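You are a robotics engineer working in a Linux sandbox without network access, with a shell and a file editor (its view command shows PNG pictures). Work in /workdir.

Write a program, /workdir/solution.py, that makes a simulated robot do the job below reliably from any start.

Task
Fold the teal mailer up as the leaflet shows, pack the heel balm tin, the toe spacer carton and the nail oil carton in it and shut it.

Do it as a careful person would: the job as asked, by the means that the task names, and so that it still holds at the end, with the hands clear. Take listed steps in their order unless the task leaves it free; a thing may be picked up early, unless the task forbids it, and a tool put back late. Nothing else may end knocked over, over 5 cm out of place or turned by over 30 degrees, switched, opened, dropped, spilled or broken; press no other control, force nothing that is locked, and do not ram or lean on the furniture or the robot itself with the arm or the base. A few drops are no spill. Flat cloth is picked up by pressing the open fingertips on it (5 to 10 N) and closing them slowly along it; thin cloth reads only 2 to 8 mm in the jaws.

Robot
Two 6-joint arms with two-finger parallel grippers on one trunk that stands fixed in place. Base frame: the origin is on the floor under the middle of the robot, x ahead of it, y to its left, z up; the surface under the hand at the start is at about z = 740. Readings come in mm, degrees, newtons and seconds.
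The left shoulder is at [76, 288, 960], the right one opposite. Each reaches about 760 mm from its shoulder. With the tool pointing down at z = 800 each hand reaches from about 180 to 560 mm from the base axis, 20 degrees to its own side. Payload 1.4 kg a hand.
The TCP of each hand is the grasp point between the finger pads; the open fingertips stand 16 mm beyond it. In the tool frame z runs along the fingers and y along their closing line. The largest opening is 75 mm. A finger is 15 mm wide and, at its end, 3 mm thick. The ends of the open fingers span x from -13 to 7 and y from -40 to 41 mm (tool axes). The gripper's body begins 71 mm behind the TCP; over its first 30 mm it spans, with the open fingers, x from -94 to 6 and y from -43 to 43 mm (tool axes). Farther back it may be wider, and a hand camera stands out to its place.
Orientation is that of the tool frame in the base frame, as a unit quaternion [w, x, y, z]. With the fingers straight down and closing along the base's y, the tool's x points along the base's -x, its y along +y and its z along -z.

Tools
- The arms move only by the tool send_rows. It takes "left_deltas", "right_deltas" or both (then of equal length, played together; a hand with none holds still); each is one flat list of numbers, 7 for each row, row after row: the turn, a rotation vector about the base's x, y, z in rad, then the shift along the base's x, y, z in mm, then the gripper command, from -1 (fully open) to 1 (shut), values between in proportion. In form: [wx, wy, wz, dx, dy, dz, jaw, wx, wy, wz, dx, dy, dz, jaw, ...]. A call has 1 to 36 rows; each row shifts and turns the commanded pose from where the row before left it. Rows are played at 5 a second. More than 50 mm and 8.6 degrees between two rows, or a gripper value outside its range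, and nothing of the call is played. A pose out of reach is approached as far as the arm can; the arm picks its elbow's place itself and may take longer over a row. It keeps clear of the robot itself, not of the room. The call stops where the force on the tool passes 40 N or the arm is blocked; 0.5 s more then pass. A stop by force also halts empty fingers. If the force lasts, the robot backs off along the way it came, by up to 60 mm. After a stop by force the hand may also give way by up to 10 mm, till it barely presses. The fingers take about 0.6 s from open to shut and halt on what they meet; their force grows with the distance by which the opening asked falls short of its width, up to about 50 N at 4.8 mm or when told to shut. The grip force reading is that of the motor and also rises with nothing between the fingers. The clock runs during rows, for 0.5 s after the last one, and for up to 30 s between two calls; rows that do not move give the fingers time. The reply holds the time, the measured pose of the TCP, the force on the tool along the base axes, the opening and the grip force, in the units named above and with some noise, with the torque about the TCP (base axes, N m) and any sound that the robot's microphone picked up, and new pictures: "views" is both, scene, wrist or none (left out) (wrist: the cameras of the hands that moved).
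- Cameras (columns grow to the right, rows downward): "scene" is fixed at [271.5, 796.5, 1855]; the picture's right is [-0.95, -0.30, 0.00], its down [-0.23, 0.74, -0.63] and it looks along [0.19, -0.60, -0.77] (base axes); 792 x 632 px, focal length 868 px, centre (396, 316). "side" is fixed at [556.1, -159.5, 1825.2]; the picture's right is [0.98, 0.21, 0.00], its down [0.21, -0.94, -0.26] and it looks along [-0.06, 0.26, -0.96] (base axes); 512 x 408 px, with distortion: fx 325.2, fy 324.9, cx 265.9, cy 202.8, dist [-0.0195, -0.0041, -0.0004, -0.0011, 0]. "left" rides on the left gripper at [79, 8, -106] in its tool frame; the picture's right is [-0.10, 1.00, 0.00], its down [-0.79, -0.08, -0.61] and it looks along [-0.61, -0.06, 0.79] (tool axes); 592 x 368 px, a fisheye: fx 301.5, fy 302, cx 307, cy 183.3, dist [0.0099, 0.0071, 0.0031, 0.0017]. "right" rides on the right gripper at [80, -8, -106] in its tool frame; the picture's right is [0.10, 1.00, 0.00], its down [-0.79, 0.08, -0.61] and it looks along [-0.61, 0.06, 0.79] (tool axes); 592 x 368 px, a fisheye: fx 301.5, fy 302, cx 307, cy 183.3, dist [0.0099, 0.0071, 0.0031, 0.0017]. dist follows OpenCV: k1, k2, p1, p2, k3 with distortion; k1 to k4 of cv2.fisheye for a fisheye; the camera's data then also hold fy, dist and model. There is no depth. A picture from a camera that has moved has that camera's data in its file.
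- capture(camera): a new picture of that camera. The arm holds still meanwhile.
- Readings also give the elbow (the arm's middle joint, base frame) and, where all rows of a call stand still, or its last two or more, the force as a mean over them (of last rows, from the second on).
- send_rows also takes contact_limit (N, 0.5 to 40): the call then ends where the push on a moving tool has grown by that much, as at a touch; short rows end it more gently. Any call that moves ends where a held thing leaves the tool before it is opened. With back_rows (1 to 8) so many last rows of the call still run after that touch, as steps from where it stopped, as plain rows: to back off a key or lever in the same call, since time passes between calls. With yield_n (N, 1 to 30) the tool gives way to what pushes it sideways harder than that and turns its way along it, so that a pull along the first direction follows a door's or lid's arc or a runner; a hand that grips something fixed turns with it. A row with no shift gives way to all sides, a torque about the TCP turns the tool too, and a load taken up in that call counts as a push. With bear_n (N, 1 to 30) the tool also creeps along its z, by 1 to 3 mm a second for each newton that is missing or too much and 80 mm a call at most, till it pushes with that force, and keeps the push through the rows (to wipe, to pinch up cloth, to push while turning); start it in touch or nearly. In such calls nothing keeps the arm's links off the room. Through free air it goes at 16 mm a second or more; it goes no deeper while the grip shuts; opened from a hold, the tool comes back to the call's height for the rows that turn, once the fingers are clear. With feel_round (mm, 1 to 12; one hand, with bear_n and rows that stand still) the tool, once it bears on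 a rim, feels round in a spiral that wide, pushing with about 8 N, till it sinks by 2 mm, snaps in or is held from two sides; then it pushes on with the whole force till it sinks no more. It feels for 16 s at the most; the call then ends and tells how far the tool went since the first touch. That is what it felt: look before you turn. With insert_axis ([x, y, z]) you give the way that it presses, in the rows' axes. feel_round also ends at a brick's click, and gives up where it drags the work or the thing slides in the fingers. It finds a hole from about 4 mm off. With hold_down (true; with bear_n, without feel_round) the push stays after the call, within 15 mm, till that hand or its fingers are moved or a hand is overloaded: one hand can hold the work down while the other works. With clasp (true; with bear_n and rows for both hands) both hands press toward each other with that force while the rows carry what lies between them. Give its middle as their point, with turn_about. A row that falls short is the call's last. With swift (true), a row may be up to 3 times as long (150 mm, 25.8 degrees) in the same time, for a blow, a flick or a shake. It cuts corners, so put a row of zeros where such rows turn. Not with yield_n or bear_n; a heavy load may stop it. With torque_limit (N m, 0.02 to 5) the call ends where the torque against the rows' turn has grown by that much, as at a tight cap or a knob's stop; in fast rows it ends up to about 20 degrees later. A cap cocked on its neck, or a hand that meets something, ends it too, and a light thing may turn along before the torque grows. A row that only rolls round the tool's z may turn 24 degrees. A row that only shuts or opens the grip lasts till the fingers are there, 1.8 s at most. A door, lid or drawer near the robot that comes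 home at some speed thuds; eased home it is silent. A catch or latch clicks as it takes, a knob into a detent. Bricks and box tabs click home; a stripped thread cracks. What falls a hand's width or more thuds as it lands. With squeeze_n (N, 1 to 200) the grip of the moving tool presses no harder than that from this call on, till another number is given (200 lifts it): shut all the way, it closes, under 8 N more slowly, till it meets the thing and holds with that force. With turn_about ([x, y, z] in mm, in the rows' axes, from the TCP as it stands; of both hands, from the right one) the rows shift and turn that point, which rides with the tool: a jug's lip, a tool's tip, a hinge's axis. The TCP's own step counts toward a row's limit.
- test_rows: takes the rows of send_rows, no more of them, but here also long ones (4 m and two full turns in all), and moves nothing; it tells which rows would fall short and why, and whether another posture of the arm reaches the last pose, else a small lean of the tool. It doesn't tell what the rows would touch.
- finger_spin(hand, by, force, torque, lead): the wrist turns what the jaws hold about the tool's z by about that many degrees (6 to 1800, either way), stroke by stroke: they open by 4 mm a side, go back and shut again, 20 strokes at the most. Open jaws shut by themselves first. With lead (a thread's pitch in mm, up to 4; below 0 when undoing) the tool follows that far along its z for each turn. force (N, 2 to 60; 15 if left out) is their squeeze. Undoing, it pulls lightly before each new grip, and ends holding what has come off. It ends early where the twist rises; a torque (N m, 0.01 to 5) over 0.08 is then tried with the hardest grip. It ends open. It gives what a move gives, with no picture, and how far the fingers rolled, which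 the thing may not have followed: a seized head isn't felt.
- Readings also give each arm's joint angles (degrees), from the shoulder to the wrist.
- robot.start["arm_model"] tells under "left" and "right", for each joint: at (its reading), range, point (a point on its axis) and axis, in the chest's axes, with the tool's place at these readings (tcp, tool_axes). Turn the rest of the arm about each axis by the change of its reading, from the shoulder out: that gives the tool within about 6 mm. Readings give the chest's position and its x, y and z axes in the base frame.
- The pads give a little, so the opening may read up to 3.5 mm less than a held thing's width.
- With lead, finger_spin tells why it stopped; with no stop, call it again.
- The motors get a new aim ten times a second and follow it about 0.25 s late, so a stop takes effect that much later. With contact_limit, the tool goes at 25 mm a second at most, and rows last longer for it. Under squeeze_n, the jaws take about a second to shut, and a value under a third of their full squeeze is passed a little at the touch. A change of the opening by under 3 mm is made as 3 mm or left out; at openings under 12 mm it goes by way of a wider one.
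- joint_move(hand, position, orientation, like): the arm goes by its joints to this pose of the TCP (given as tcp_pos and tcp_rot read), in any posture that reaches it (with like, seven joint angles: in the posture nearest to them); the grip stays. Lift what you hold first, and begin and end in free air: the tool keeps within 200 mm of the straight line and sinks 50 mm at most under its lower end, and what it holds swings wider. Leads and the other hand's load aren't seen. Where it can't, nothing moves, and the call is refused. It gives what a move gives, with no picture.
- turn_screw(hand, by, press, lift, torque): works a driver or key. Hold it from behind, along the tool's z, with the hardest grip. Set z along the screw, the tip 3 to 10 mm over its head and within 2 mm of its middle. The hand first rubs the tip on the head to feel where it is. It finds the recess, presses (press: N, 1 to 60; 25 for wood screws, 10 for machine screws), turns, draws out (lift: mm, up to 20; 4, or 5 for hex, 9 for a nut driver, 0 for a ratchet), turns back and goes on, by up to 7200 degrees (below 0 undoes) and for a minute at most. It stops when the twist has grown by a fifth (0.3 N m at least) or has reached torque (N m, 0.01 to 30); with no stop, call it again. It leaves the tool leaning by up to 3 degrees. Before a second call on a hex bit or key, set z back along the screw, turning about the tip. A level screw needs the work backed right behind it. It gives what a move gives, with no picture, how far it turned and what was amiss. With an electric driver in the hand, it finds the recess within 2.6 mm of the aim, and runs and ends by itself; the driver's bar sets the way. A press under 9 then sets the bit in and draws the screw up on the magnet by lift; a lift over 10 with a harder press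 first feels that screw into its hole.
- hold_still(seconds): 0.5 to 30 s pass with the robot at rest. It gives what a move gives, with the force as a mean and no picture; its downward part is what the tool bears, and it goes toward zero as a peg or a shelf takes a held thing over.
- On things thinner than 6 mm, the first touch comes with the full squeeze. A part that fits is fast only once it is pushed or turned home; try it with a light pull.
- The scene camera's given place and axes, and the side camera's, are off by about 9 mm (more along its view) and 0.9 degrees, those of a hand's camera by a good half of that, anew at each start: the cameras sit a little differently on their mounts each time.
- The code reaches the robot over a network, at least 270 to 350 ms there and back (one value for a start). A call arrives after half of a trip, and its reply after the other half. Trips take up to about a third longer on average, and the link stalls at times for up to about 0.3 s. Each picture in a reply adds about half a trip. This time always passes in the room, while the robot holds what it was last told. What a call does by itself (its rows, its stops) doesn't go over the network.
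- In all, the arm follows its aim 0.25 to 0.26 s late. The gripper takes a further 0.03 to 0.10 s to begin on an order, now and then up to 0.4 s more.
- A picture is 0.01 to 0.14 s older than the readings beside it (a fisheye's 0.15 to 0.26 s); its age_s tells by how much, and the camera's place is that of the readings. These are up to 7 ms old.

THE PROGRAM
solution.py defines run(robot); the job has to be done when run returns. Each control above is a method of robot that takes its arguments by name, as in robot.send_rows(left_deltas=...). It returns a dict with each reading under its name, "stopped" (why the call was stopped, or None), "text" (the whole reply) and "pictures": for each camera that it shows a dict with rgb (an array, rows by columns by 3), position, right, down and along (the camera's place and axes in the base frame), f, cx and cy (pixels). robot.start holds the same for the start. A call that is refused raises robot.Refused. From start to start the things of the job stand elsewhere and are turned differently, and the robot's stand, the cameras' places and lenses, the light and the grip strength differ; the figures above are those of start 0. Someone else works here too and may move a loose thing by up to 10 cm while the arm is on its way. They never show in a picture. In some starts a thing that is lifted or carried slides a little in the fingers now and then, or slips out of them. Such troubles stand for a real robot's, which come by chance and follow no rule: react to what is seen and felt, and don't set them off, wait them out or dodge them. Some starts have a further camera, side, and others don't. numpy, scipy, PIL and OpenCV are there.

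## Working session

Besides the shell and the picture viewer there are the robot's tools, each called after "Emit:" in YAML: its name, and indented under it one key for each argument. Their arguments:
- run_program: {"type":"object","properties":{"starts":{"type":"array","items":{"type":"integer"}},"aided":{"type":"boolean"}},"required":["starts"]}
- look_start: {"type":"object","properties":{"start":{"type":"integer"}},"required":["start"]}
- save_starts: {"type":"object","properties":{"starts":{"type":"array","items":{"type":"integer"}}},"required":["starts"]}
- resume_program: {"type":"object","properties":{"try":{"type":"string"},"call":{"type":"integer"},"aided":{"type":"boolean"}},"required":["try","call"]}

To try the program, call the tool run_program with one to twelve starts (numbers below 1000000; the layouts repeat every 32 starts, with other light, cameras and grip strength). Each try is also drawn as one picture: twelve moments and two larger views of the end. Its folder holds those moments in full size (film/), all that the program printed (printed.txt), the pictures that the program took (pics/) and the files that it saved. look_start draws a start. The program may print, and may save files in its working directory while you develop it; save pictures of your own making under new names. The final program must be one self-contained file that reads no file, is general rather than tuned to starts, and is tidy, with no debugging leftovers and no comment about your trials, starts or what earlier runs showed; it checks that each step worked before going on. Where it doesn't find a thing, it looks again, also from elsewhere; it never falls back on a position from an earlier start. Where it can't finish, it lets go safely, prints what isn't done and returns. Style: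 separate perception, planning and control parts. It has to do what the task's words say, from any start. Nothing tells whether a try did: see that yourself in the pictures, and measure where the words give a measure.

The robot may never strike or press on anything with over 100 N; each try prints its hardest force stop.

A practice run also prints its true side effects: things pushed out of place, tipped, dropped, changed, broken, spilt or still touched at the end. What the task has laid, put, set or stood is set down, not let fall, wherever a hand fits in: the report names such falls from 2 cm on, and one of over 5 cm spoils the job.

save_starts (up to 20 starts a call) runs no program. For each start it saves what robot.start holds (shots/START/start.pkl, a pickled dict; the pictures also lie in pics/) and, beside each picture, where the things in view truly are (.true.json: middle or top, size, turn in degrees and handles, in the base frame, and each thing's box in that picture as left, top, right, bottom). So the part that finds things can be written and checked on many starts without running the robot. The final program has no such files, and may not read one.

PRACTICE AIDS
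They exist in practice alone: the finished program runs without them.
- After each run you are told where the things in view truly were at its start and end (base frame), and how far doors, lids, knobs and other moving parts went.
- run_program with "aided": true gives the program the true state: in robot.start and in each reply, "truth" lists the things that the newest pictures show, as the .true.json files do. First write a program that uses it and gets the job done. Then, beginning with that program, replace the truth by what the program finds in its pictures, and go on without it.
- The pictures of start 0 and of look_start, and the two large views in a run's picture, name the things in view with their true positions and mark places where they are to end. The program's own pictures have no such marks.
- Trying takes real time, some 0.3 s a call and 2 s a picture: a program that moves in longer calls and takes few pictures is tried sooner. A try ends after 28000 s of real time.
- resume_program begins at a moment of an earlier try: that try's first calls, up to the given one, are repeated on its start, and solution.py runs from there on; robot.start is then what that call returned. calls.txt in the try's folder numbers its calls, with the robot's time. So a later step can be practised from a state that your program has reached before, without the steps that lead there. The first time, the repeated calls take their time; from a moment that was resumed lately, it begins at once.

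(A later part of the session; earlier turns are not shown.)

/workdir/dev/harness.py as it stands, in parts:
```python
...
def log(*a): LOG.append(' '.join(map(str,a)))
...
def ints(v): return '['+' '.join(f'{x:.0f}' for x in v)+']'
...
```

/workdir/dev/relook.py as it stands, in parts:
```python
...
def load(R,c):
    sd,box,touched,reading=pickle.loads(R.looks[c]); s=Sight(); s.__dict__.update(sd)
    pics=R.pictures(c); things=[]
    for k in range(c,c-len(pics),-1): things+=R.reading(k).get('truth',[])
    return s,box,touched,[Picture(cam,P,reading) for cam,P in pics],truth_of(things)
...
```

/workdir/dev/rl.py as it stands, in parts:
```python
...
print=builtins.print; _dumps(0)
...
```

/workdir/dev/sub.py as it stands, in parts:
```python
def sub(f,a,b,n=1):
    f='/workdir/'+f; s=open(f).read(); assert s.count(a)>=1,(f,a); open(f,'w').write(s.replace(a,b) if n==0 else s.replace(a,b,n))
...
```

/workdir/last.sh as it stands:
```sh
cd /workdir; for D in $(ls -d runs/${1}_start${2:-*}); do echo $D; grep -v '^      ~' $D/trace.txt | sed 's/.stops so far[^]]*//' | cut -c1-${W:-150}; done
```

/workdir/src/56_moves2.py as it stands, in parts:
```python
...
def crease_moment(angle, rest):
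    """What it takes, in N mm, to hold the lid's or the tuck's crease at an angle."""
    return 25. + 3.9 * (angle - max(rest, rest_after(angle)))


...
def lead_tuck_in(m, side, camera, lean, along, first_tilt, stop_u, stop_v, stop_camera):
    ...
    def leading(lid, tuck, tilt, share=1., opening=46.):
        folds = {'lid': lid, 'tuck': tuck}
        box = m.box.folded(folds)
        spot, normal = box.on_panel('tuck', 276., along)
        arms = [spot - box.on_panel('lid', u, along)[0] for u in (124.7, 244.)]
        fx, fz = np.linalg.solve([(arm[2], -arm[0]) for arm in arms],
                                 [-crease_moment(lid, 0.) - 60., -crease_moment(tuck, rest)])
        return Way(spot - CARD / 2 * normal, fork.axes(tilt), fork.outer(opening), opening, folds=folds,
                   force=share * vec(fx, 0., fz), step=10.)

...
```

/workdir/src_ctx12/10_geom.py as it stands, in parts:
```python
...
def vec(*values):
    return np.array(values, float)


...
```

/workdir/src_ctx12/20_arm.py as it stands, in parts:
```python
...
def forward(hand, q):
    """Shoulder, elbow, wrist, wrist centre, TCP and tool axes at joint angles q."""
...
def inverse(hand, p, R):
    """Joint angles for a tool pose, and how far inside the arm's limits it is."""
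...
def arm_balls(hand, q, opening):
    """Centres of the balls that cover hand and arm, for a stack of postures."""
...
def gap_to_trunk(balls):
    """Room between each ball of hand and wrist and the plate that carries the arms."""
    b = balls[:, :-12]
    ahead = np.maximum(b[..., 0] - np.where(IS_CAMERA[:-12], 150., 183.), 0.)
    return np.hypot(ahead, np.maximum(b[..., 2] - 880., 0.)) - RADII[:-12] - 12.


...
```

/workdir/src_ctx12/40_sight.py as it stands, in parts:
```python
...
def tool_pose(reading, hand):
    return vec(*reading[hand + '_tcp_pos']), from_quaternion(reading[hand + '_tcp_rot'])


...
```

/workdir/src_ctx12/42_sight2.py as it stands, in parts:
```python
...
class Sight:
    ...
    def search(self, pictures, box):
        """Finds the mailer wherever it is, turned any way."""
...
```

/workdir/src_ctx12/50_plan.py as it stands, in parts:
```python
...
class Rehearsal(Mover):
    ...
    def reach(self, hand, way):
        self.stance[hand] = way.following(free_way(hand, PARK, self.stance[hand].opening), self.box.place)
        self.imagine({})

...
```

```bash
cd /workdir && python3 - <<'E'
exec(open('dev/sub.py').read())
f='src/56_moves2.py'
sub(f,"[-crease_moment(lid, 0.) - 60., -crease_moment(tuck, rest)])","[-1.9 * crease_moment(lid, 0.), -crease_moment(tuck, rest)])")
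E
cat src/44_things.py; W=170 sh last.sh 059 14 | awk '/# pack the toe/{f=1} /# bend the left/{f=0} f'
```

```text
# ======================================================================
# Perception: the table, the board and the things on it
# ======================================================================

def top_view(picture, state, image, xs, ys, height):
    """An image of a picture as it lies on a level plane (rows along x), and where it is in sight."""
    points = np.stack(np.broadcast_arrays(xs[:, None], ys, TABLE_Z + height), -1)
    pixels = picture.project(state, points.reshape(-1, 3)).reshape(len(xs), len(ys), 2)
    return picture.sample(image, pixels), picture.sample(picture.hidden, pixels, 1.) < .1


def colour_share(picture, colour):
    """How much each pixel looks like a named colour, from 0 to 1."""
    if colour == 'teal':
        return tealness(picture.shades)
    red, green, blue = np.moveaxis(np.log(picture.rgb + 5.), 2, 0)
    r, b = red - green, blue - green
    if colour == 'white':
        return (1. - ramp(np.hypot(r, b), .09, .2)) * ramp(green, 3.4, 4.)
    if colour == 'wood':
        return ramp(np.minimum(1.6 * r, -b), .1, .18) * (1. - ramp(r, .3, .45))
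    return {'orange': ramp(np.minimum(r, -b), .24, .44), 'purple': ramp(np.minimum(1.5 * r, b), .1, .35),
            'green': ramp(np.minimum(-r, -1.6 * b), .17, .35)}[colour]


def strongest_spots(pictures, state, colour, height, size, count):
    """The places on the table with the most of a colour within a square of some size."""
    xs, ys = np.arange(140., 800., 4.), np.arange(-720., 620., 4.)
    total, seen = 0., 0.
    for picture in pictures:
        share, in_sight = top_view(picture, state, colour_share(picture, colour), xs, ys, height)
        total, seen = total + share * in_sight, seen + in_sight
    density = cv2.blur((total / (seen + .5)).astype('f'), (size // 4, size // 4))
    spots = []
    for _ in range(count):
        i, j = np.unravel_index(np.argmax(density), density.shape)
        spots.append((xs[i], ys[j]))
        cv2.circle(density, (int(j), int(i)), size // 3, 0., -1)
    return spots


def surface_points(thing):
    """Points on and around a thing (its top at z = 0): place, the way it faces, and the weights
    with which the thing's own colour there, and anything but wood or teal, speak for it."""
    def spread(half, count):
        return np.linspace(1. - half, half - 1., count)

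    long, wide = thing.half
    if long == wide:
        rings = [(r * heading(a), r) for r in (8., 15., 19., 22., 26., 28.) for a in np.arange(0., 360., 300. / r)]
        return map(np.array, zip(*((point, Z, (1., .4) if r < long else (-1., -.47)) for point, r in rings)))
    rim = [(vec(x, s * wide, 0.), s * Y) for s in (1, -1) for x in spread(long, 15)]
    rim += [(vec(s * long, y, 0.), s * X) for s in (1, -1) for y in spread(wide, 8)]
    if thing.colour == 'wood':
        points = [(point + step * out, Z, (-np.sign(step), 0.)) for point, out in rim for step in (-9., -3., 3., 9.)]
        return map(np.array, zip(*points))
    points = [(vec(x, y, 0.), Z, (1. if y > .42 * wide else -1., .4)) for x in spread(long, 13) for y in spread(wide, 10)]
    for point, out in rim:
        for step in (1.5, 4.):
            points += [(point + step * out, -out, (-.5, -.6)), (point + step * out - thing.height * Z, out, (-.5, -.6))]
        if out[1] >= 0.:
            points += [(point - share * thing.height * Z, out, (.7, 0.)) for share in (.1, .5, .9)]
    return map(np.array, zip(*points))


def find_thing(pictures, state, thing, seeds, doubt, turn_doubt=100.):
    """Fits a thing's faces to the colours in the pictures: its place, and the share of it that agrees."""
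    points, normals, weights = surface_points(thing)
    evidence = []
    for picture in pictures:
        ground = np.maximum(colour_share(picture, 'wood'), colour_share(picture, 'teal'))
        layers = np.dstack([colour_share(picture, thing.colour), .5 - ground, np.ones_like(ground)])
        hidden = np.maximum(picture.hidden, picture.behind_mailer(state, thing.top))
        evidence.append(layers * (1. - hidden)[..., None])

    def agreement(places):
        turn = rz(places[:, 2])
        world = points @ transposed(turn) + np.c_[places[:, :2], np.full(len(places), TABLE_Z + thing.top)][:, None]
        gained = possible = 0.
        for picture, image in zip(pictures, evidence):
            facing = ramp((unit(picture.pose(state)[1] - world) * (normals @ transposed(turn))).sum(2), 0., .2)
            values = picture.sample(image, picture.project(state, world)) * facing[..., None]
            gained += (values[..., :2] * weights).sum((1, 2))
            possible += values[..., 2] @ (np.maximum(weights[:, 0], 0.) + .5 * np.abs(weights[:, 1]))
        return gained, possible

    random = np.random.default_rng(0)
    places, scale = np.array(seeds, float), vec(doubt, doubt, turn_doubt)
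    for count in (500, 300, 200, 150, 150, 100, 100, 100, 100):
        varied = np.resize(places, (count, 3)) + random.normal(0., 1., (count, 3)) * scale
        places = np.vstack([places, varied])
        places = places[np.argsort(-agreement(places)[0])[:count // 12]]
        scale *= (.62, .62, .5 if scale[2] > 4. else .7)
    gained, possible = agreement(places[:1])
    return places[0], gained[0] / (possible[0] + 30.)


def table_edge(pictures, state, behind):
    """The x of the table's near edge, which is nearer than `behind`: a straight step from grey to anything else."""
    xs, ys = np.arange(110., behind, 2.), np.arange(-420., 480., 6.)
    support = np.zeros(len(xs) - 6)
    for picture in pictures:
        light, in_sight = top_view(picture, state, np.log(picture.rgb + 10.), xs, ys, 0.)
        grey = top_view(picture, state, colour_share(picture, 'white'), xs, ys, 0.)[0]
        teal = top_view(picture, state, colour_share(picture, 'teal'), xs, ys, 0.)[0]
        step = ramp(np.linalg.norm(light[6:] - light[:-6], axis=2), .08, .3) * ramp(light[6:, :, 1], 4.3, 4.7)
        votes = step * grey[6:] * (1. - teal[:-6]) * in_sight[6:] * in_sight[:-6]
        support += np.convolve(votes.sum(1), np.ones(5) / 5, 'same')
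    return xs[3:-3][np.argmax(support)], support.max()
# pack the toe spacer carton @228 t=561 real=1317
 = slide Rbox=8@0/9 right [400 85 3]
   [232] look lr 0.89 moved[-2 -6 0] [406 72 2] err [-8 7 1]  
# pack the toe spacer carton @232 t=569 real=1342
   [241] look lr 0.93 [406 76 3] err [-9 9 1]  
# pack the toe spacer carton @241 t=586 real=1378
   [241] spot True toe  [319 -155 178] top 25 q 0.28 true [307 -242 756] -9.0 tilt 0
   board [299 -232 81] q 0.57 [307 -245 744] -9.0
 = pack Rblk=-12@5/23 lean=28 tilt=1 skew=0 u=-4 shift=0 swing=0 more_lean=-4 more_tilt=-1 flip=0 facing=180 v=-53 
   [243] look_at toe  [316 -158 177] top 25 q 0.22 true [307 -242 756] -9.0 tilt 0
   TEXT 244 ["right hand out of reach, approached as far as the arm can: row 2 (row 2: the arm would meet the robot's body; short by 11.0 mm and 0.0 degrees)"]
   TEXT 245 ["right hand out of reach, approached as far as the arm can: row 1 (row 1: the arm would meet the robot's body; short by 20.0 mm and 1.0 degrees)"]
   TEXT 246 ["right hand out of reach, approached as far as the arm can: row 1 (row 1: the arm would meet the robot's body; short by 25.0 mm and 1.0 degrees)"]
pack the toe spacer carton: the right arm was stopped: out of reach
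   [251] look lr 0.91 [406 76 3] err [-9 10 1]  
# pack the toe spacer carton @251 t=604 real=1403
   [251] spot True toe  [319 -154 -4] top 25 q 0.22 true [307 -242 756] -9.0 tilt 0
   board [299 -230 81] q 0.52 [307 -245 744] -9.0
 = pack Rblk=-12@5/22 lean=28 tilt=1 skew=-0 u=-4 shift=-0 swing=-0 more_lean=-2 more_tilt=2 flip=180 facing=180 v=-53 
   [253] look_at toe  [316 -158 -3] top 25 q 0.21 true [307 -242 756] -9.0 tilt 0
   TEXT 254 ["right hand out of reach, approached as far as the arm can: row 2 (row 2: the arm would meet the robot's body; short by 11.0 mm and 0.0 degrees)"]
   TEXT 255 ["right hand out of reach, approached as far as the arm can: row 1 (row 1: the arm would meet the robot's body; short by 16.0 mm and 0.0 degrees)"]
   TEXT 256 ["right hand out of reach, approached as far as the arm can: row 1 (row 1: the arm would meet the robot's body; short by 21.0 mm and 0.0 degrees)"]
pack the toe spacer carton: the right arm was stopped: out of reach
   [261] look lr 0.93 [406 76 3] err [-9 10 1]  
# pack the toe spacer carton @261 t=622 real=1427
   [261] spot True toe  [319 -154 -2] top 25 q 0.22 true [307 -242 756] -9.0 tilt 0
   board [299 -231 -99] q 0.54 [307 -245 744] -9.0
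 = pack Rblk=-12@5/23 lean=28 tilt=1 skew=0 u=-4 shift=0 swing=0 more_lean=-4 more_tilt=-1 flip=180 facing=180 v=-53 
   [263] look_at toe  [316 -158 -3] top 25 q 0.22 true [307 -242 756] -9.0 tilt 0
   TEXT 264 ["right hand out of reach, approached as far as the arm can: row 2 (row 2: the arm would meet the robot's body; short by 11.0 mm and 0.0 degrees)"]
   TEXT 265 ["right hand out of reach, approached as far as the arm can: row 1 (row 1: the arm would meet the robot's body; short by 17.0 mm and 0.0 degrees)"]
   TEXT 266 ["right hand out of reach, approached as far as the arm can: row 1 (row 1: the arm would meet the robot's body; short by 23.0 mm and 0.0 degrees)"]
pack the toe spacer carton: the right arm was stopped: out of reach
   [271] look lr 0.94 [406 76 3] err [-9 10 1]  
# pack the toe spacer carton @271 t=640 real=1450
   [271] spot True toe  [301 -229 -11] top 25 q 0.37 true [307 -242 756] -9.0 tilt 0
   board [300 -230 -99] q 0.55 [307 -245 744] -9.0
 = pack Rblk=-2@3/22 lean=18 tilt=1 skew=-2 u=-6 shift=-0 swing=-0 more_lean=5 more_tilt=3 flip=180 facing=180 v=-53 
   [273] look_at toe  [308 -239 -8] top 25 q 0.64 true [307 -242 756] -9.0 tilt 0
   TEXT 274 ["right hand out of reach, approached as far as the arm can: row 8 (row 8: the arm would meet the robot's body; short by 6.0 mm and 1.0 degrees)"]
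   TEXT 275 ["right hand out of reach, approached as far as the arm can: row 1 (row 1: the arm would meet the robot's body; short by 8.0 mm and 1.0 degrees)"]
   TEXT 276 ["right hand out of reach, approached as far as the arm can: row 1 (row 1: the arm would meet the robot's body; short by 8.0 mm and 1.0 degrees)"]
   TEXT 277 ["right hand out of reach, approached as far as the arm can: row 1 (row 1: the arm would meet the robot's body; short by 7.0 mm and 1.0 degrees)"]
   TEXT 278 ["right hand out of reach, approached as far as the arm can: row 1 (row 1: the arm would meet the robot's body; short by 8.0 mm and 1.0 degrees)"]
   TEXT 279 ["right hand out of reach, approached as far as the arm can: row 1 (row 1: the arm would meet the robot's body; short by 8.0 mm and 1.0 degrees)"]
   TEXT 280 ["right hand out of reach, approached as far as the arm can: row 1 (row 1: the arm would meet the robot's body; short by 8.0 mm and 1.0 degrees)"]
   TEXT 281 ["right hand out of reach, approached as far as the arm can: row 1 (row 1: the arm would meet the robot's body; short by 7.0 mm and 1.0 degrees)"]
   TEXT 282 ["right hand out of reach, approached as far as the arm can: row 1 (row 1: the arm would meet the robot's body; short by 8.0 mm and 1.0 degrees)"]
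pack the toe spacer carton: the right arm was stopped: out of reach
   [287] look lr 0.93 [406 76 3] err [-9 10 1]  
# pack the toe spacer carton @287 t=667 real=1490
   [287] spot False toe  [308 -239 -8] top 25 q 0.20 true [326 -369 1013] 9.0 tilt 21
   [290] look r 0.85 [406 76 3] err [-8 8 1]  
   [290] spot True toe  [437 -263 100] top 17 q 0.41 true [321 -258 1004] 9.0 tilt 16
   board [302 -241 -98] q 0.59 [307 -245 744] -9.0
 = pack Lik=12@0/22 lean=33 tilt=1 skew=1 u=-5 shift=0 swing=3 more_lean=-2 more_tilt=15 flip=180 facing=180 v=-53 
   TEXT 291 ['heard: thud']
   [292] look_at toe  [437 -263 100] top 17 q 0.16 true [323 -260 756] 13.0 tilt 0
pack the toe spacer carton: the toe spacer carton is not where it was
   [297] look lr 0.94 [406 76 3] err [-9 8 1]  
# pack the toe spacer carton @297 t=687 real=1524
   [297] spot True toe  [320 -252 11] top 25 q 0.44 true [323 -260 756] 13.0 tilt 0
   board [302 -232 -98] q 0.51 [307 -245 744] -9.0
 = pack Rbox=4@17/22 lean=26 tilt=4 skew=1 u=-5 shift=-0 swing=0 more_lean=2 more_tilt=5 flip=180 facing=180 v=-53 
   [299] look_at toe  [324 -256 15] top 25 q 0.57 true [323 -260 756] 13.0 tilt 0
   [305] look r 0.90 [406 76 3] err [-8 8 1]  
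   [311] look lr 0.94 [406 76 3] err [-8 9 1] ba=89(-1) 
   [311] spot True toe  [406 37 4] top 20 q 0.30 true [411 23 751] 4.0 tilt 0
   [314] look lr 0.94 [406 76 3] err [-8 9 1]  
# pack the nail oil carton @314 t=722 real=1588
   [314] spot True nail [314 -157 -14] top 26 q 0.43 true [320 -168 757] -4.0 tilt 0
   board [300 -230 -99] q 0.50 [307 -245 744] -9.0
 = pack Rbox=5@17/22 lean=25 tilt=1 skew=-3 u=-4 shift=-0 swing=-0 more_lean=3 more_tilt=-5 flip=180 facing=180 v=53 
   [316] look_at nail [319 -161 -3] top 26 q 0.58 true [320 -168 757] -4.0 tilt 0
   TEXT 317 ["right hand out of reach, approached as far as the arm can: row 8 (row 8: the arm would meet the robot's body; short by 5.0 mm and 1.0 degrees)"]
   TEXT 318 ["right hand out of reach, approached as far as the arm can: row 1 (row 1: the arm would meet the robot's body; short by 5.0 mm and 1.0 degrees)"]
   TEXT 319 ["right hand out of reach, approached as far as the arm can: row 1 (row 1: the arm would meet the robot's body; short by 6.0 mm and 1.0 degrees)"]
   TEXT 320 ["right hand out of reach, approached as far as the arm can: row 1 (row 1: the arm would meet the robot's body; short by 6.0 mm and 1.0 degrees)"]
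   TEXT 321 ["right hand out of reach, approached as far as the arm can: row 1 (row 1: the arm would meet the robot's body; short by 6.0 mm and 1.0 degrees)"]
   TEXT 322 ["right hand out of reach, approached as far as the arm can: row 1 (row 1: the arm would meet the robot's body; short by 6.0 mm and 1.0 degrees)"]
   TEXT 323 ["right hand out of reach, approached as far as the arm can: row 1 (row 1: the arm would meet the robot's body; short by 6.0 mm and 1.0 degrees)"]
   TEXT 324 ["right hand out of reach, approached as far as the arm can: row 1 (row 1: the arm would meet the robot's body; short by 6.0 mm and 1.0 degrees)"]
   TEXT 325 ["right hand out of reach, approached as far as the arm can: row 1 (row 1: the arm would meet the robot's body; short by 6.0 mm and 1.0 degrees)"]
pack the nail oil carton: the right arm was stopped: out of reach
   TEXT 326 ["right hand out of reach, approached as far as the arm can: row 2 (row 2: the arm would meet the robot's body; short by 9.0 mm and 0.0 degrees)"]
   [331] look lr 0.94 [406 76 3] err [-8 10 1]  
# pack the nail oil carton @331 t=752 real=1632
   [331] spot False nail [319 -161 -3] top 26 q 0.17 true [332 -365 1020] 11.0 tilt 22
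   [334] look r 0.86 [406 76 3] err [-8 9 2]  
   [334] spot True nail [456 -218 93] top 18 q 0.30 true [325 -256 1010] 10.0 tilt 21
   board [303 -240 -98] q 0.49 [307 -245 744] -9.0
 = pack Lik=12@0/22 lean=33 tilt=-3 skew=2 u=-4 shift=-0 swing=1 more_lean=-2 more_tilt=-10 flip=0 facing=180 v=53 
   TEXT 335 ['heard: thud']
   [337] look_at nail [456 -218 93] top 18 q 0.10 true [320 -257 757] 10.0 tilt 0
pack the nail oil carton: the nail oil carton is not where it was
   [343] look lr 0.93 [406 76 3] err [-8 10 1]  
# pack the nail oil carton @343 t=776 real=1666
   [343] spot True nail [319 -248 7] top 26 q 0.45 true [320 -257 757] 10.0 tilt 0
   board [302 -223 -99] q 0.45 [307 -245 744] -9.0
 = pack Rbox=10@17/22 lean=24 tilt=-4 skew=3 u=-6 shift=0 swing=-1 more_lean=5 more_tilt=-6 flip=180 facing=180 v=53 
   [345] look_at nail [321 -251 11] top 26 q 0.57 true [320 -257 757] 10.0 tilt 0
   TEXT 346 ["right hand out of reach, approached as far as the arm can: row 8 (row 8: the arm would meet the robot's body; short by 5.0 mm and 1.0 degrees)"]
   TEXT 347 ["right hand out of reach, approached as far as the arm can: row 1 (row 1: the arm would meet the robot's body; short by 15.0 mm and 2.0 degrees)"]
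   TEXT 348 ["right hand out of reach, approached as far as the arm can: row 1 (row 1: the arm would meet the robot's body; short by 14.0 mm and 2.0 degrees)"]
   TEXT 349 ["right hand out of reach, approached as far as the arm can: row 1 (row 1: the arm would meet the robot's body; short by 15.0 mm and 2.0 degrees)"]
   TEXT 350 ["right hand out of reach, approached as far as the arm can: row 1 (row 1: the arm would meet the robot's body; short by 14.0 mm and 2.0 degrees)"]
   TEXT 351 ["right hand out of reach, approached as far as the arm can: row 1 (row 1: the arm would meet the robot's body; short by 15.0 mm and 2.0 degrees)"]
   TEXT 352 ["right hand out of reach, approached as far as the arm can: row 1 (row 1: the arm would meet the robot's body; short by 14.0 mm and 2.0 degrees)"]
   TEXT 353 ["right hand out of reach, approached as far as the arm can: row 1 (row 1: the arm would meet the robot's body; short by 14.0 mm and 2.0 degrees)"]
   TEXT 354 ["right hand out of reach, approached as far as the arm can: row 1 (row 1: the arm would meet the robot's body; short by 15.0 mm and 2.0 degrees)"]
pack the nail oil carton: the right arm was stopped: out of reach
   [359] look lr 0.93 [406 76 3] err [-8 10 1]  
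# pack the nail oil carton @359 t=803 real=1713
   [359] spot True nail [516 -156 204] top 18 q 0.22 true [330 -366 1010] 9.0 tilt 20
   board [300 -231 -99] q 0.51 [307 -245 744] -9.0
 = pack Rbox=8@17/22 lean=38 tilt=-1 skew=0 u=-4 shift=0 swing=-0 more_lean=-4 more_tilt=-6 flip=0 facing=180 v=53 
   TEXT 360 ['heard: thud']
   [361] look_at nail [516 -156 204] top 18 q 0.10 true [343 -375 757] 22.0 tilt 13
pack the nail oil carton: the nail oil carton is not where it was
   [366] look lr 0.94 [406 76 3] err [-8 10 1]  
# pack the nail oil carton @366 t=818 real=1740
   [366] spot True nail [346 -364 6] top 18 q 0.30 true [343 -375 757] 22.0 tilt 13
   board [302 -223 -99] q 0.47 [307 -245 744] -9.0
 = pack Rblk=6@6/22 lean=29 tilt=-4 skew=-3 u=-5 shift=-0 swing=-0 more_lean=2 more_tilt=-6 flip=180 facing=180 v=53 
   [368] look_at nail [351 -373 22] top 18 q 0.39 true [343 -375 757] 22.0 tilt 13
   [374] look r 0.88 [406 76 3] err [-8 10 1]  
   [380] look lr 0.94 [407 76 3] err [-8 10 1]  
   [380] spot True nail [393 138 3] top 21 q 0.43 true [401 129 752] 3.0 tilt 0
   [383] look lr 0.94 [407 76 3] err [-8 10 1]  
# pack the heel balm tin @383 t=858 real=1813
   [383] spot True heel [292 -292 32] top 25 q 0.37 true [294 -322 756] -15.0 tilt 0
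   board [304 -230 -277] q 0.50 [307 -245 744] -9.0
 = pack Rbox=-3@17/22 lean=37 tilt=1 skew=0 u=-3 shift=0 swing=-3 more_lean=-5 more_tilt=2 flip=60 facing=-135 v=4 
   [385] look_at heel [295 -315 32] top 25 q 0.64 true [294 -322 756] -15.0 tilt 0
   [392] look r 0.83 [407 76 3] err [-9 10 1]  
   [398] look lr 0.94 [402 77 3] err [-9 10 1]  
   [398] spot True heel [394 95 55] top 20 q 0.57 true [404 86 752] 120.0 tilt 0
   [401] look lr 0.94 [402 77 3] err [-9 10 1]  
```

```bash
cd /workdir && cat src/40_sight.py src/42_sight2.py
```

```text
# ======================================================================
# Perception: pictures, and the mailer's edges in them
# ======================================================================

# What is estimated: each camera's error on its mount (shift, turn), each arm's lasting and
# passing joint offsets, the mailer's place and its crease angles.
MOUNT = {'scene': slice(0, 6), 'left': slice(6, 12), 'right': slice(12, 18)}
OFFSET = {'left': slice(18, 24), 'right': slice(24, 30)}
PLAY = {'left': slice(30, 36), 'right': slice(36, 42)}
PLACE, ANGLES = slice(42, 45), slice(45, 45 + len(PANELS))
OUTLINE, CUT, FOLD = range(3)


class Picture:
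    """A picture, white-balanced, with the lens and the given pose of its camera."""

    def __init__(self, camera, data, reading):
        self.camera = camera
        U, _, V = np.linalg.svd(np.c_[data['right'], data['down'], data['along']])
        self.R, self.p = U @ V, vec(*data['position'])
        self.focal = vec(data['f'], data.get('fy', data['f']))
        self.centre = vec(data['cx'], data['cy']) - .5
        self.fisheye = data['dist'] if data.get('model') == 'fisheye' else None
        self.joints = {hand: inverse(hand, *tool_pose(reading, hand))[0] for hand in SIDE}
        self.openings = {hand: reading[hand + '_width'] for hand in SIDE}
        rgb = cv2.GaussianBlur(data['rgb'].astype('f'), (0, 0), .7)
        high, low = rgb.max(2), rgb.min(2)
        grey = (low > 70.) & (high < 250.) & (low > .74 * high)
        if grey.sum() > 1000:
            white = np.median(rgb[grey] / rgb[grey].mean(1, keepdims=True), 0)
            rgb /= white
        self.rgb = rgb
        red, green, blue = np.moveaxis(rgb, 2, 0)
        self.shades = np.dstack([(green + blue) / 2 - red, (green + blue) / 2, np.abs(green - blue)])
        self.hidden = np.zeros(rgb.shape[:2], 'f')

    def pose(self, states):
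        """The camera's true axes and place according to (a stack of) states."""
        R, p = self.R, self.p
        if self.camera in SIDE:
            q = self.joints[self.camera]
            *_, p_read, R_read = forward(self.camera, q)
            *_, p_true, R_true = forward(self.camera, q + joint_offsets(states, self.camera))
            turn = R_true @ R_read.T
            R, p = turn @ R, p_true + turn @ (p - p_read)
        error = states[..., MOUNT[self.camera]]
        return (R @ rx(error[..., 3]) @ ry(error[..., 4]) @ rz(error[..., 5]),
                p + apply(R, error[..., :3]))

    def project(self, states, points):
        """Column and row of points (..., n, 3) of the robot's frame."""
        R, p = self.pose(states)
        seen = (points - p[..., None, :]) @ R
        if self.fisheye is None:
            return seen[..., :2] / np.maximum(seen[..., 2:], 1.) * self.focal + self.centre
        off_axis = np.linalg.norm(seen[..., :2], axis=-1, keepdims=True) + 1e-9
        angle = np.arctan2(off_axis, seen[..., 2:])
        bent = angle * np.polyval([*self.fisheye[::-1], 1.], angle ** 2)
        return seen[..., :2] * bent / off_axis * self.focal + self.centre

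    def sample(self, image, pixels, outside=0.):
        return cv2.remap(image, pixels.astype('f'), None, cv2.INTER_LINEAR,
                         borderMode=cv2.BORDER_CONSTANT, borderValue=outside)

    def mask_robot(self, state):
        """Marks the pixels in which the arms may be."""
        hidden = np.zeros(self.hidden.shape, np.uint8)
        for hand, q in self.joints.items():
            balls = arm_balls(hand, (q + joint_offsets(state, hand))[None], vec(self.openings[hand]))[0]
            keep = IS_HAND | (hand != self.camera)
            R, p = self.pose(state)
            distances = np.linalg.norm(balls - p, axis=1)
            keep &= (balls - p) @ R[:, 2] > .3 * distances
            radii = self.focal[0] * (RADII + 2.) / distances + 2.
            for centre, radius in zip(self.project(state, balls)[keep], radii[keep]):
                cv2.circle(hidden, (int(centre[0] + .5), int(centre[1] + .5)), int(radius + .5), 1, -1)
        self.hidden = cv2.morphologyEx(hidden, cv2.MORPH_CLOSE, np.ones((9, 9), np.uint8)).astype('f')

    def behind_mailer(self, state, height):
        """The pixels in which the mailer hides whatever is lower than some height."""
        R, p = placed_frames(state)
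        points = apply(R[EDGE_PANEL], EDGE_POINT) + p[EDGE_PANEL]
        pixels = np.clip(self.project(state, points), -2000., 2000.).astype(np.int32)
        high, mask = points[:, 2] > TABLE_Z + height, np.zeros(self.hidden.shape, np.uint8)
        for panel in np.unique(EDGE_PANEL[high]):
            cv2.fillPoly(mask, [pixels[high & (EDGE_PANEL == panel)]], 1)
        return mask


def tool_pose(reading, hand):
    return vec(*reading[hand + '_tcp_pos']), from_quaternion(reading[hand + '_tcp_rot'])


def joint_offsets(states, hand):
    return states[..., OFFSET[hand]] + states[..., PLAY[hand]]


def ramp(value, low, high):
    return np.clip((value - low) / (high - low), 0., 1.)


def tealness(shades):
    chroma, brightness, hue_off = np.moveaxis(shades, -1, 0)
    return ramp((chroma - .7 * hue_off) / (brightness + 8.), .15, .35)


def border_samples(spacing=5.):
    """Points on the panels' borders: panel, point, outward normal, and the crease there (0: a cut)."""
    found = []
    for i, panel in enumerate(PANELS):
        for a, b, normal in zip(panel.corners, np.roll(panel.corners, -1, 0), BORDER_NORMALS[i]):
            count = int(np.linalg.norm(b - a) / spacing)
            for point in a + (b - a) * (np.arange(count)[:, None] + .5) / max(count, 1):
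                if panel.name == 'front' and point[0] < -120. and abs(point[1]) < 13.:
                    continue        # the thumb notch
                beyond = (BORDER_NORMALS @ (point + .3 * normal) <= BORDER_OFFSETS).all(1)
                found.append((i, point, normal, max(i, int(np.argmax(beyond))) if beyond.any() else 0))
    return map(np.array, zip(*found))


EDGE_PANEL, EDGE_POINT, EDGE_NORMAL, EDGE_CREASE = border_samples()


def placed_frames(states):
    """Rotation and shift of each panel in the robot's frame."""
    R, p = panel_frames(states[..., ANGLES])
    turn = rz(states[..., PLACE][..., None, 2])
    origin = states[..., None, PLACE] * (X + Y) + TABLE_Z * Z
    return turn @ R, apply(turn, p) + origin


def first_panel(frames, eye, points):
    """The panel that each ray from the eye through a point meets first (-1: none), and how far along."""
    R, p = frames
    start = apply(transposed(R), eye - p)
    ways = (points - eye) @ R
    along = (CARD / 2 * np.sign(start[:, 2:]) - start[:, 2:]) / (ways[..., 2] + 1e-9)
    hits = start[:, None] + along[..., None] * ways
    within = (hits @ transposed(BORDER_NORMALS) <= BORDER_OFFSETS[:, None] + .3).all(2)
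    along = np.where(within & (along > 0.), along, np.inf)
    return np.where(np.isfinite(along.min(0)), along.argmin(0), -1), along.min(0)


class Edges:
    """The points of the mailer's edges that a picture should show in some state, and what it does show."""

    def __init__(self, picture, state):
        self.picture = picture
        frames = R, p = placed_frames(state)
        eye = picture.pose(state)[1]
        face = np.sign(((eye - p) * R[:, :, 2]).sum(1))[EDGE_PANEL]
        bend = np.tan(np.radians(np.minimum(state[ANGLES][EDGE_CREASE], 90.) / 2))
        local = EDGE_POINT + CARD / 2 * face[:, None] * (Z - bend[:, None] * EDGE_NORMAL)
        points = apply(R[EDGE_PANEL], local) + p[EDGE_PANEL]
        pixels = picture.project(state, points)
        index = np.nonzero(picture.sample(picture.hidden, pixels[None], 1.)[0] < .1)[0]
        panel, points, pixels = EDGE_PANEL[index], points[index], pixels[index]

        outward = apply(R[panel], EDGE_NORMAL[index])
        lengthwise, ray = np.cross(R[panel, :, 2], outward), points - eye
        across = unit(np.cross(lengthwise, ray))
        across *= np.sign((across * outward).sum(1, keepdims=True))
        grain = np.linalg.norm(ray, axis=1) / picture.focal[0]
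        (inner, _), (outer, depth), (farther, _) = (
            first_panel(frames, eye, points + across * step * grain[:, None]) for step in (-3.5, 3., 6.))
        cut_width = CARD * -(unit(ray) * outward).sum(1) / grain * (EDGE_CREASE[index] == 0)
        tilt = np.abs((R[panel, :, 2] * R[outer, :, 2]).sum(1))
        kind = np.select([(outer < 0) & (farther < 0), cut_width > 1., (outer >= 0) & (tilt < cos(35.))],
                         [OUTLINE, CUT, FOLD], -1)
        tangent = picture.project(state, points + lengthwise) - pixels
        normal = unit(tangent[:, ::-1] * (1., -1.))
        normal *= np.sign((normal * (picture.project(state, points + across) - pixels)).sum(1, keepdims=True))
        keep = (inner == panel) & (kind >= 0) & ((depth > .97) | (EDGE_CREASE[index] > 0))
        self.panel, self.local, self.kind = panel[keep], local[index][keep], kind[keep]
        self.pixels, self.normal = pixels[keep], normal[keep]
        self.noise = np.hypot(.6, .8 / grain[keep])
        self.weight = np.minimum(np.linalg.norm(tangent[keep], axis=1) / 4., .25) * vec(1., .6, .5)[self.kind]

    def shifts(self, states, frames):
        """How far each point moves along its normal in each of a stack of states."""
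        R, p = frames
        points = apply(R[:, self.panel], self.local) + p[:, self.panel]
        return ((self.picture.project(states, points) - self.pixels) * self.normal).sum(2)

    def candidates(self, reach):
        """Offsets along each normal at which there is an edge of the right kind, and their strengths."""
        n, half = len(reach), int(reach.max()) + 5
        steps = np.arange(-half, half + 1.)
        line = self.pixels[:, None] + steps[:, None] * self.normal[:, None]
        aside = (self.normal[:, ::-1] * (1., -1.))[:, None]
        shades = sum(self.picture.sample(self.picture.shades, line + k * aside) for k in (-1.5, 0., 1.5)) / 3
        free = self.picture.sample(self.picture.hidden, line, 1.) < .1

        def at(values, offset):
            return values[:, 4 + offset:len(steps) - 4 + offset]

        teal, chroma, light = tealness(shades), shades[..., 0], np.log(shades[..., 1] + 6.)
        drop = (at(chroma, -1) - at(chroma, 1)) / np.maximum(at(chroma, -3), 15.)
        slope = np.where((self.kind == FOLD)[:, None], 2.5 * np.abs(at(light, 1) - at(light, -1)), drop)
        beyond = np.choose(self.kind[:, None], [1. - at(teal, 3), 1., at(teal, 3)])
        strength = (ramp(slope, .12, .4) * at(teal, -3) * beyond * at(free, -2) * at(free, 2))[:, 1:-1]
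        before, here, after = slope[:, :-2], slope[:, 1:-1], slope[:, 2:]
        strength *= (here >= before) & (here > after) & (np.abs(steps[5:-5]) <= reach[:, None])
        offsets = steps[5:-5] + .5 * (after - before) / np.maximum(2 * here - before - after, 1e-3)
        best = np.argsort(-strength * (1. - .3 * np.abs(steps[5:-5]) / half), 1)[:, :4]
        rows = np.arange(n)[:, None]
        return np.clip(offsets[rows, best], -half, half), strength[rows, best]


class Fit:
    """The state that best explains the edges in some pictures, given a mean and a root of its covariance."""

    def __init__(self, pictures, mean, root, start=None, spreads=(1., .4, .12, .04)):
        self.pictures, self.mean, self.root = pictures, mean, root
        self.z = np.zeros(root.shape[1]) if start is None else start
        self.information = np.eye(root.shape[1])
        self.random = np.random.default_rng(0)
        self.score, self.agreement = -np.inf, 0.
        for spread in spreads:
            self.improve(spread)

    @property
    def state(self):
        return self.mean + self.root @ self.z

    def improve(self, spread):
        """Searches along the normals, as far as this share of the uncertainty may take each point."""
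        state = self.state
        self.edges = [e for e in (Edges(picture, state) for picture in self.pictures) if len(e.panel)]
        if not self.edges:
            return
        varied = state + .01 * self.root.T
        frames = placed_frames(varied)
        slopes = [100. * e.shifts(varied, frames).T for e in self.edges]
        doubts = [spread * np.linalg.norm(A, axis=1) for A in slopes]
        found = [e.candidates(np.clip(3.5 * d + 3. * e.noise, 5., 110.)) for e, d in zip(self.edges, doubts)]
        A, doubt, offsets, strengths = map(np.concatenate, (slopes, doubts, *zip(*found)))
        noise, weight, kind = (np.concatenate([getattr(e, key) for e in self.edges])
                               for key in ('noise', 'weight', 'kind'))
        steps = self.random.normal(0., 1.2 * spread, (int(4 + 20 * spread), len(self.z)))
        steps[0] = 0.
        for share in (1., .6, .35, .2, .1, .05, .02, 0., 0.):
            width = np.hypot(1.5 * noise, share * doubt)
            misses = offsets - (steps @ A.T)[..., None]
            likeness = strengths * np.exp(-.5 * (misses / width[:, None]) ** 2)
            belief = likeness / (likeness.sum(2, keepdims=True) + .12)
            stiffness = weight / np.hypot(noise, share * doubt) ** 2
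            information = np.eye(len(self.z)) + (A.T * (stiffness * belief.sum(2))[:, None]) @ A
            pull = (stiffness * (belief * offsets).sum(2)) @ A - self.z
            steps = np.linalg.solve(information, pull[..., None])[..., 0]
        match = likeness.max(2)
        scores = np.log(vec(.2, .5, .6)[kind] + 6. * match) @ weight - .5 * ((self.z + steps) ** 2).sum(1)
        best = np.argmax(scores)
        self.z, self.score, self.information = self.z + steps[best], scores[best], information[best]
        outline = weight * (kind == OUTLINE)
        self.agreement = outline @ (match[best] > .2) / (outline.sum() + 1.)
        self.match = match[best]

    def covariance(self):
        return self.root @ np.linalg.solve(self.information, self.root.T)


def root_of(covariance):
    values, vectors = np.linalg.eigh(covariance)
    keep = values > 1e-4
    return vectors[:, keep] * np.sqrt(values[keep])


def fingertips_in(picture, predicted):
    """Column and row of the two dark fingertips near where they are predicted, or None."""
    light, found = picture.rgb.max(2), []
    for column, row in np.round(predicted).astype(int):
        window = light[row - 32:row + 48, column - 40:column + 41]
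        dark = window < 1.35 * np.percentile(window[-8:], 12) + 22.
        _, labels = cv2.connectedComponents(dark.astype(np.uint8))
        finger = labels == np.argmax(np.bincount(labels[-1], dark[-1]))
        widths = finger.sum(1)
        top = int(np.argmax(widths >= 2))
        if not (0 < top < 60 and 7 <= widths[top + 8] <= 15 and 14 <= widths[top + 19] <= 27):
            return None
        found.append((column - 40 + np.nonzero(finger[top:top + 3])[1].mean(), row - 32 + top))
    return np.array(found)


MISHAPS = [(('front',), [(-18,), (18,)]),
           (('back', 'lid', 'tuck'), [(0, 0, 0), (-12, 22, 0), (-25, 50, -20), (-45, 55, -20), (0, 80, 0), (8, -20, 0)]),
           *(([f'{flank} outer', f'{flank} top', f'{flank} inner'], [(0, 40, -40), (-20, 20, 20), (20, -20, -20)])
             for flank in SIDE)]


class Sight:
    """Keeps an estimate of the cameras, the arms' offsets and the mailer up to date (a Kalman filter)."""

    def __init__(self):
        self.doubt = np.zeros(ANGLES.stop)
        self.doubt[MOUNT['scene']] = 5., 5., 9., .7, .7, .7
        for hand in SIDE:
            self.doubt[MOUNT[hand]] = 3., 3., 5.5, .4, .4, .4
            self.doubt[OFFSET[hand]] = 1., 1.3, 1.7, 2.5, 2.5, 3.
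            self.doubt[PLAY[hand]] = .25, .35, .35, .45, .45, .45
        self.mean, self.covariance = np.zeros(ANGLES.stop), np.diag(self.doubt ** 2)
        self.joints = None

    @property
    def offsets(self):
        return {hand: joint_offsets(self.mean, hand) for hand in SIDE}

    def calibrate_mount(self, picture):
        """Takes the place of the open fingertips in a hand's picture into account."""
        hand = picture.camera
        states = self.mean + np.vstack([np.zeros(len(self.mean)), .01 * np.eye(len(self.mean))])
        *_, p, R = forward(hand, picture.joints[hand] + joint_offsets(states, hand))
        tips = p[:, None] + np.array([(6.5, 39.2, 13.7), (6.5, -39.2, 13.7)]) @ transposed(R)
        pixels = picture.project(states, tips).reshape(len(states), 4)
        found = fingertips_in(picture, pixels[0].reshape(2, 2))
        if found is None:
            return False
        H = 100. * (pixels[1:] - pixels[0]).T
        gain = self.covariance @ H.T @ np.linalg.inv(H @ self.covariance @ H.T + .8 * np.eye(4))
        self.mean += gain @ (found.ravel() - pixels[0])
        self.covariance -= gain @ H @ self.covariance
        return True

    def prepare(self, pictures):
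        """Moves on to the time of new pictures; the passing offsets of an arm change with its posture."""
        kept, joints = np.where(self.doubt > 0., .999, 1.), pictures[0].joints
        for hand in self.joints or ():
            kept[PLAY[hand]] = np.exp(-np.abs(joints[hand] - self.joints[hand]).max() / 15.)
        self.mean, self.joints = self.mean * kept, joints
        self.covariance = self.covariance * np.outer(kept, kept) + np.diag((1. - kept ** 2) * self.doubt ** 2)
        for picture in pictures:
            picture.mask_robot(self.mean)

    def fit_from(self, pictures, box, place_doubt, angle_doubts, handicap=0.):
        mean, covariance = self.mean.copy(), self.covariance.copy()
        mean[PLACE], mean[ANGLES] = box.place, box.angles
        covariance[PLACE, PLACE] += np.diag(vec(1., 1., .3) ** 2) * place_doubt ** 2
        covariance[ANGLES, ANGLES] += np.diag(np.r_[0., angle_doubts[1:]] ** 2)
        for name, angle in box.locked.items():
            i = ANGLES.start + INDEX[name]
            mean[i], covariance[i], covariance[:, i] = angle, 0., 0.
        fit = Fit(pictures, mean, root_of(covariance))
        fit.score -= handicap
        return fit

    def track(self, pictures, box, touched):
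        """Finds the mailer from where it is expected; a fold that was just made may have failed."""
        before = self.mean[ANGLES]
        changed = np.abs(box.angles - before) > 4.
        doubts = np.where(changed, 9., np.where(before > 5., 3., 1.) * (1. if touched else .3))
        near = 7. if touched else 1.
        fits = [self.fit_from(pictures, box, near, doubts), self.fit_from(pictures, box, 25., doubts, 4.)]
        for i in np.nonzero(changed)[0]:
            best = max(fits, key=lambda fit: fit.score)
            for angle in {before[i], (before[i] + box.angles[i]) / 2, box.angles[i] - 18., box.angles[i] + 18.}:
                guess = Mailer(best.state[PLACE], np.where(changed, best.state[ANGLES], box.angles), box.locked)
                guess.angles[i] = angle
                fits.append(self.fit_from(pictures, guess, near, doubts, 4.))
        return max(fits, key=lambda fit: fit.score)

    def rethink(self, pictures, box, fit):
        """Tries whether creases have given way that weren't meant to."""
        for names, changes in MISHAPS:
            if names[0] not in box.locked and self.mean[ANGLES][INDEX[names[0]]] + box[names[0]] > 20.:
                seen, doubts = Mailer(fit.state[PLACE], fit.state[ANGLES], box.locked), np.full(len(PANELS), 5.)
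                doubts[[INDEX[name] for name in names]] = 12.
                guesses = [seen.folded({name: seen[name] + by for name, by in zip(names, change)}) for change in changes]
                fit = max(fit, *(self.fit_from(pictures, guess, 7., doubts, 6.) for guess in guesses), key=lambda f: f.score)
        return fit

    def search(self, pictures, box):
        """Finds the mailer wherever it is, turned any way."""
        R, p = panel_frames(box.angles)
        middle = (apply(R[EDGE_PANEL], EDGE_POINT) + p[EDGE_PANEL]).mean(0)
        doubts, fits = np.where(box.angles > 5., 6., .3), []
        for x, y in strongest_spots(pictures, self.mean, 'teal', middle[2], 200, 2):
            guesses = [box.moved(vec(x, y, yaw) - rz(yaw) @ (middle * (X + Y))) for yaw in range(-180, 180, 20)]
            rough = sorted((self.fit_from(pictures[:1], guess, 35., doubts) for guess in guesses), key=lambda fit: -fit.score)
            fits += [self.fit_from(pictures, box.moved(fit.state[PLACE]), 20., doubts) for fit in rough[:3]]
        return max(fits, key=lambda fit: fit.score)

    def update(self, pictures, box, touched):
        """Brings the mailer's place and angles in line with new pictures; tells whether they show it."""
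        first = self.joints is None
        self.prepare(pictures)
        fit = self.search(pictures, box) if first else self.track(pictures, box, touched)
        if fit.agreement < .9 and touched:
            fit = self.rethink(pictures, box, fit)
        if fit.agreement < .65:
            found = self.search(pictures, box)
            again = self.track(pictures, box.moved(found.state[PLACE]), True)
            fit = max(fit, found, again, key=lambda f: f.score + 8. * (f is fit))
        self.fit = fit
        if fit.agreement < .45:
            return False
        self.mean, self.covariance = fit.state, fit.covariance()
        box.place, box.angles = self.mean[PLACE].copy(), self.mean[ANGLES].copy()
        return True
```

```bash
cd /workdir && cat > /tmp/ev.py <<'E'
exec(open('/workdir/dev/rl.py').read())
seen=set()
for d in sorted(glob.glob('/workdir/runs/*/log.pkl')):
    try: L=pickle.load(open(d,'rb'))
    except Exception as e: continue
    last=-9
    for e in L:
        t=e[3].get('text','')
        m=re.search(r"(left|right) hand out of reach.*robot's body; short by ([\d.]+)",t)
        if m and e[1]=='send_rows':
            if e[0]-last>1:
                h=m.group(1); p,R=tool_pose(e[3],h); q=inverse(h,p,R)[0]; b=arm_balls(h,q[None],vec(e[3][h+'_width']))
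                g=gap_to_trunk(b)[0]; cam=p+R@vec(83,0,-111); s,el,w,c,*_=forward(h,q)
                print(d.split('/')[3],e[0],h[0],m.group(2),'gap %.0f'%g.min(),'q',ints(q),'tcp',ints(p),'cam',ints(cam),'wrist',ints(w),'centre',ints(c))
            last=e[0]
E
python3 /tmp/ev.py; ls dev
```

```text
L.py
boardmoves.py
body.py
calls.py
cam.py
ctl0.py
dry.py
drypack.py
e1.py
e10.py
e11.py
e12.py
e13.py
e14.py
e15.py
e16.py
e17.py
e18.py
e19.py
e2.py
e20.py
e3.py
e4.py
e5.py
e6.py
e7.py
e8.py
e9.py
fake.py
fitplate.py
geo.py
harness.py
harness_old.py
kin.py
lay.py
lib0.py
maps.py
model0.py
mont.py
off.py
packs.py
pic.py
prys.py
pv.py
relook.py
rl.py
runlib.py
sub.py
t1.py
t2.py
top.py
viz.py
x_lidmap.py
x_pin.py
x_pry.pyTraceback (most recent call last):
  File "/tmp/ev.py", line 8, in <module>
    t=e[3].get('text','')
      ~^^^
KeyError: 3
```

```bash
cd /workdir && sed -i "s/        t=e\[3\].get('text','')/        if not isinstance(e,tuple) or len(e)<5: continue\n        t=e[3].get('text','')/" /tmp/ev.py && python3 /tmp/ev.py; head -50 dev/body.py
```

```text
034_start0 284 l 9.0 gap 58 q [28 19 145 -19 110 23] tcp [374 178 774] cam [240 173 806] wrist [265 190 990] centre [303 170 930]
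052_start2 91 l 16.0 gap 6 q [-44 36 120 43 40 -32] tcp [306 380 797] cam [188 424 856] wrist [300 529 975] centre [283 513 905]
052_start7 80 l 8.0 gap 6 q [-45 38 118 44 41 -34] tcp [305 389 791] cam [188 434 850] wrist [301 538 969] centre [283 521 900]
052_start8 205 r 7.0 gap 6 q [29 27 154 -51 66 56] tcp [309 -45 796] cam [188 -92 843] wrist [230 -204 950] centre [279 -177 903]
052_start8 210 r 22.0 gap 6 q [29 27 154 -51 67 56] tcp [309 -45 796] cam [188 -92 843] wrist [230 -204 950] centre [279 -177 903]
059_start14 244 r 11.0 gap -0 q [36 7 142 9 110 35] tcp [308 -161 805] cam [182 -149 863] wrist [245 -166 1041] centre [267 -150 972]
059_start14 254 r 11.0 gap 1 q [35 8 142 9 110 36] tcp [309 -161 804] cam [183 -148 862] wrist [247 -167 1040] centre [269 -151 971]
059_start14 264 r 11.0 gap -0 q [36 7 143 9 110 36] tcp [307 -160 805] cam [182 -149 862] wrist [245 -166 1040] centre [267 -150 972]
059_start14 274 r 6.0 gap 7 q [16 13 147 4 101 26] tcp [300 -243 765] cam [189 -216 843] wrist [270 -238 1008] centre [290 -233 937]
059_start14 317 r 5.0 gap 6 q [33 16 143 1 108 36] tcp [311 -168 766] cam [188 -152 829] wrist [257 -172 1004] centre [278 -158 935]
059_start14 346 r 5.0 gap 6 q [7 10 153 -5 86 -5] tcp [304 -262 766] cam [188 -291 836] wrist [253 -277 1004] centre [282 -274 936]
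def hand_balls(width):
    """spheres (tool frame) that cover the hand: x,y,z,r"""
    B=[]
    for s in (1,-1):
        for x,z,t in ((0,11,4),(0,0,7),(-12,-2,7),(-2,-14,11),(-18,-14,11),(-32,-20,13),(-5,-32,18),(-25,-34,18),(-46,-34,18),(-8,-52,24),(-34,-52,24),(-60,-50,24),(-80,-54,24)):
            B.append((x,s*(width/2+t/2),z,max(t/2+2,6)))
    for x in (-12,-44,-76):
        for y in (-26,0,26): B.append((x,y,-82,21))
    for z in (-115,-140,-166,-185): B.append((-44,0,z,34))
    for x,z,r in ((5,-135,9),(25,-130,8),(45,-124,8),(63,-118,8),(83,-111,16)): B.append((x,0,z,r))
    return np.array(B,float)
def arm_balls(h,q,width):
    sh,el,wr,Wc,p,R=fk_all(h,q); B=hand_balls(width)
    B=np.c_[B[:,:3]@R.T+p,B[:,3]]
    L=[np.r_[a+(b-a)*t,r] for a,b,n,r in ((Wc,wr,3,36),(wr,el,7,34),(el,sh,6,40)) for t in np.arange(1,n+1)/n]
    return np.r_[B,L]
def gap(A,B): return (np.linalg.norm(A[:,None,:3]-B[None,:,:3],axis=2)-A[:,None,3]-B[None,:,3]).min()
```

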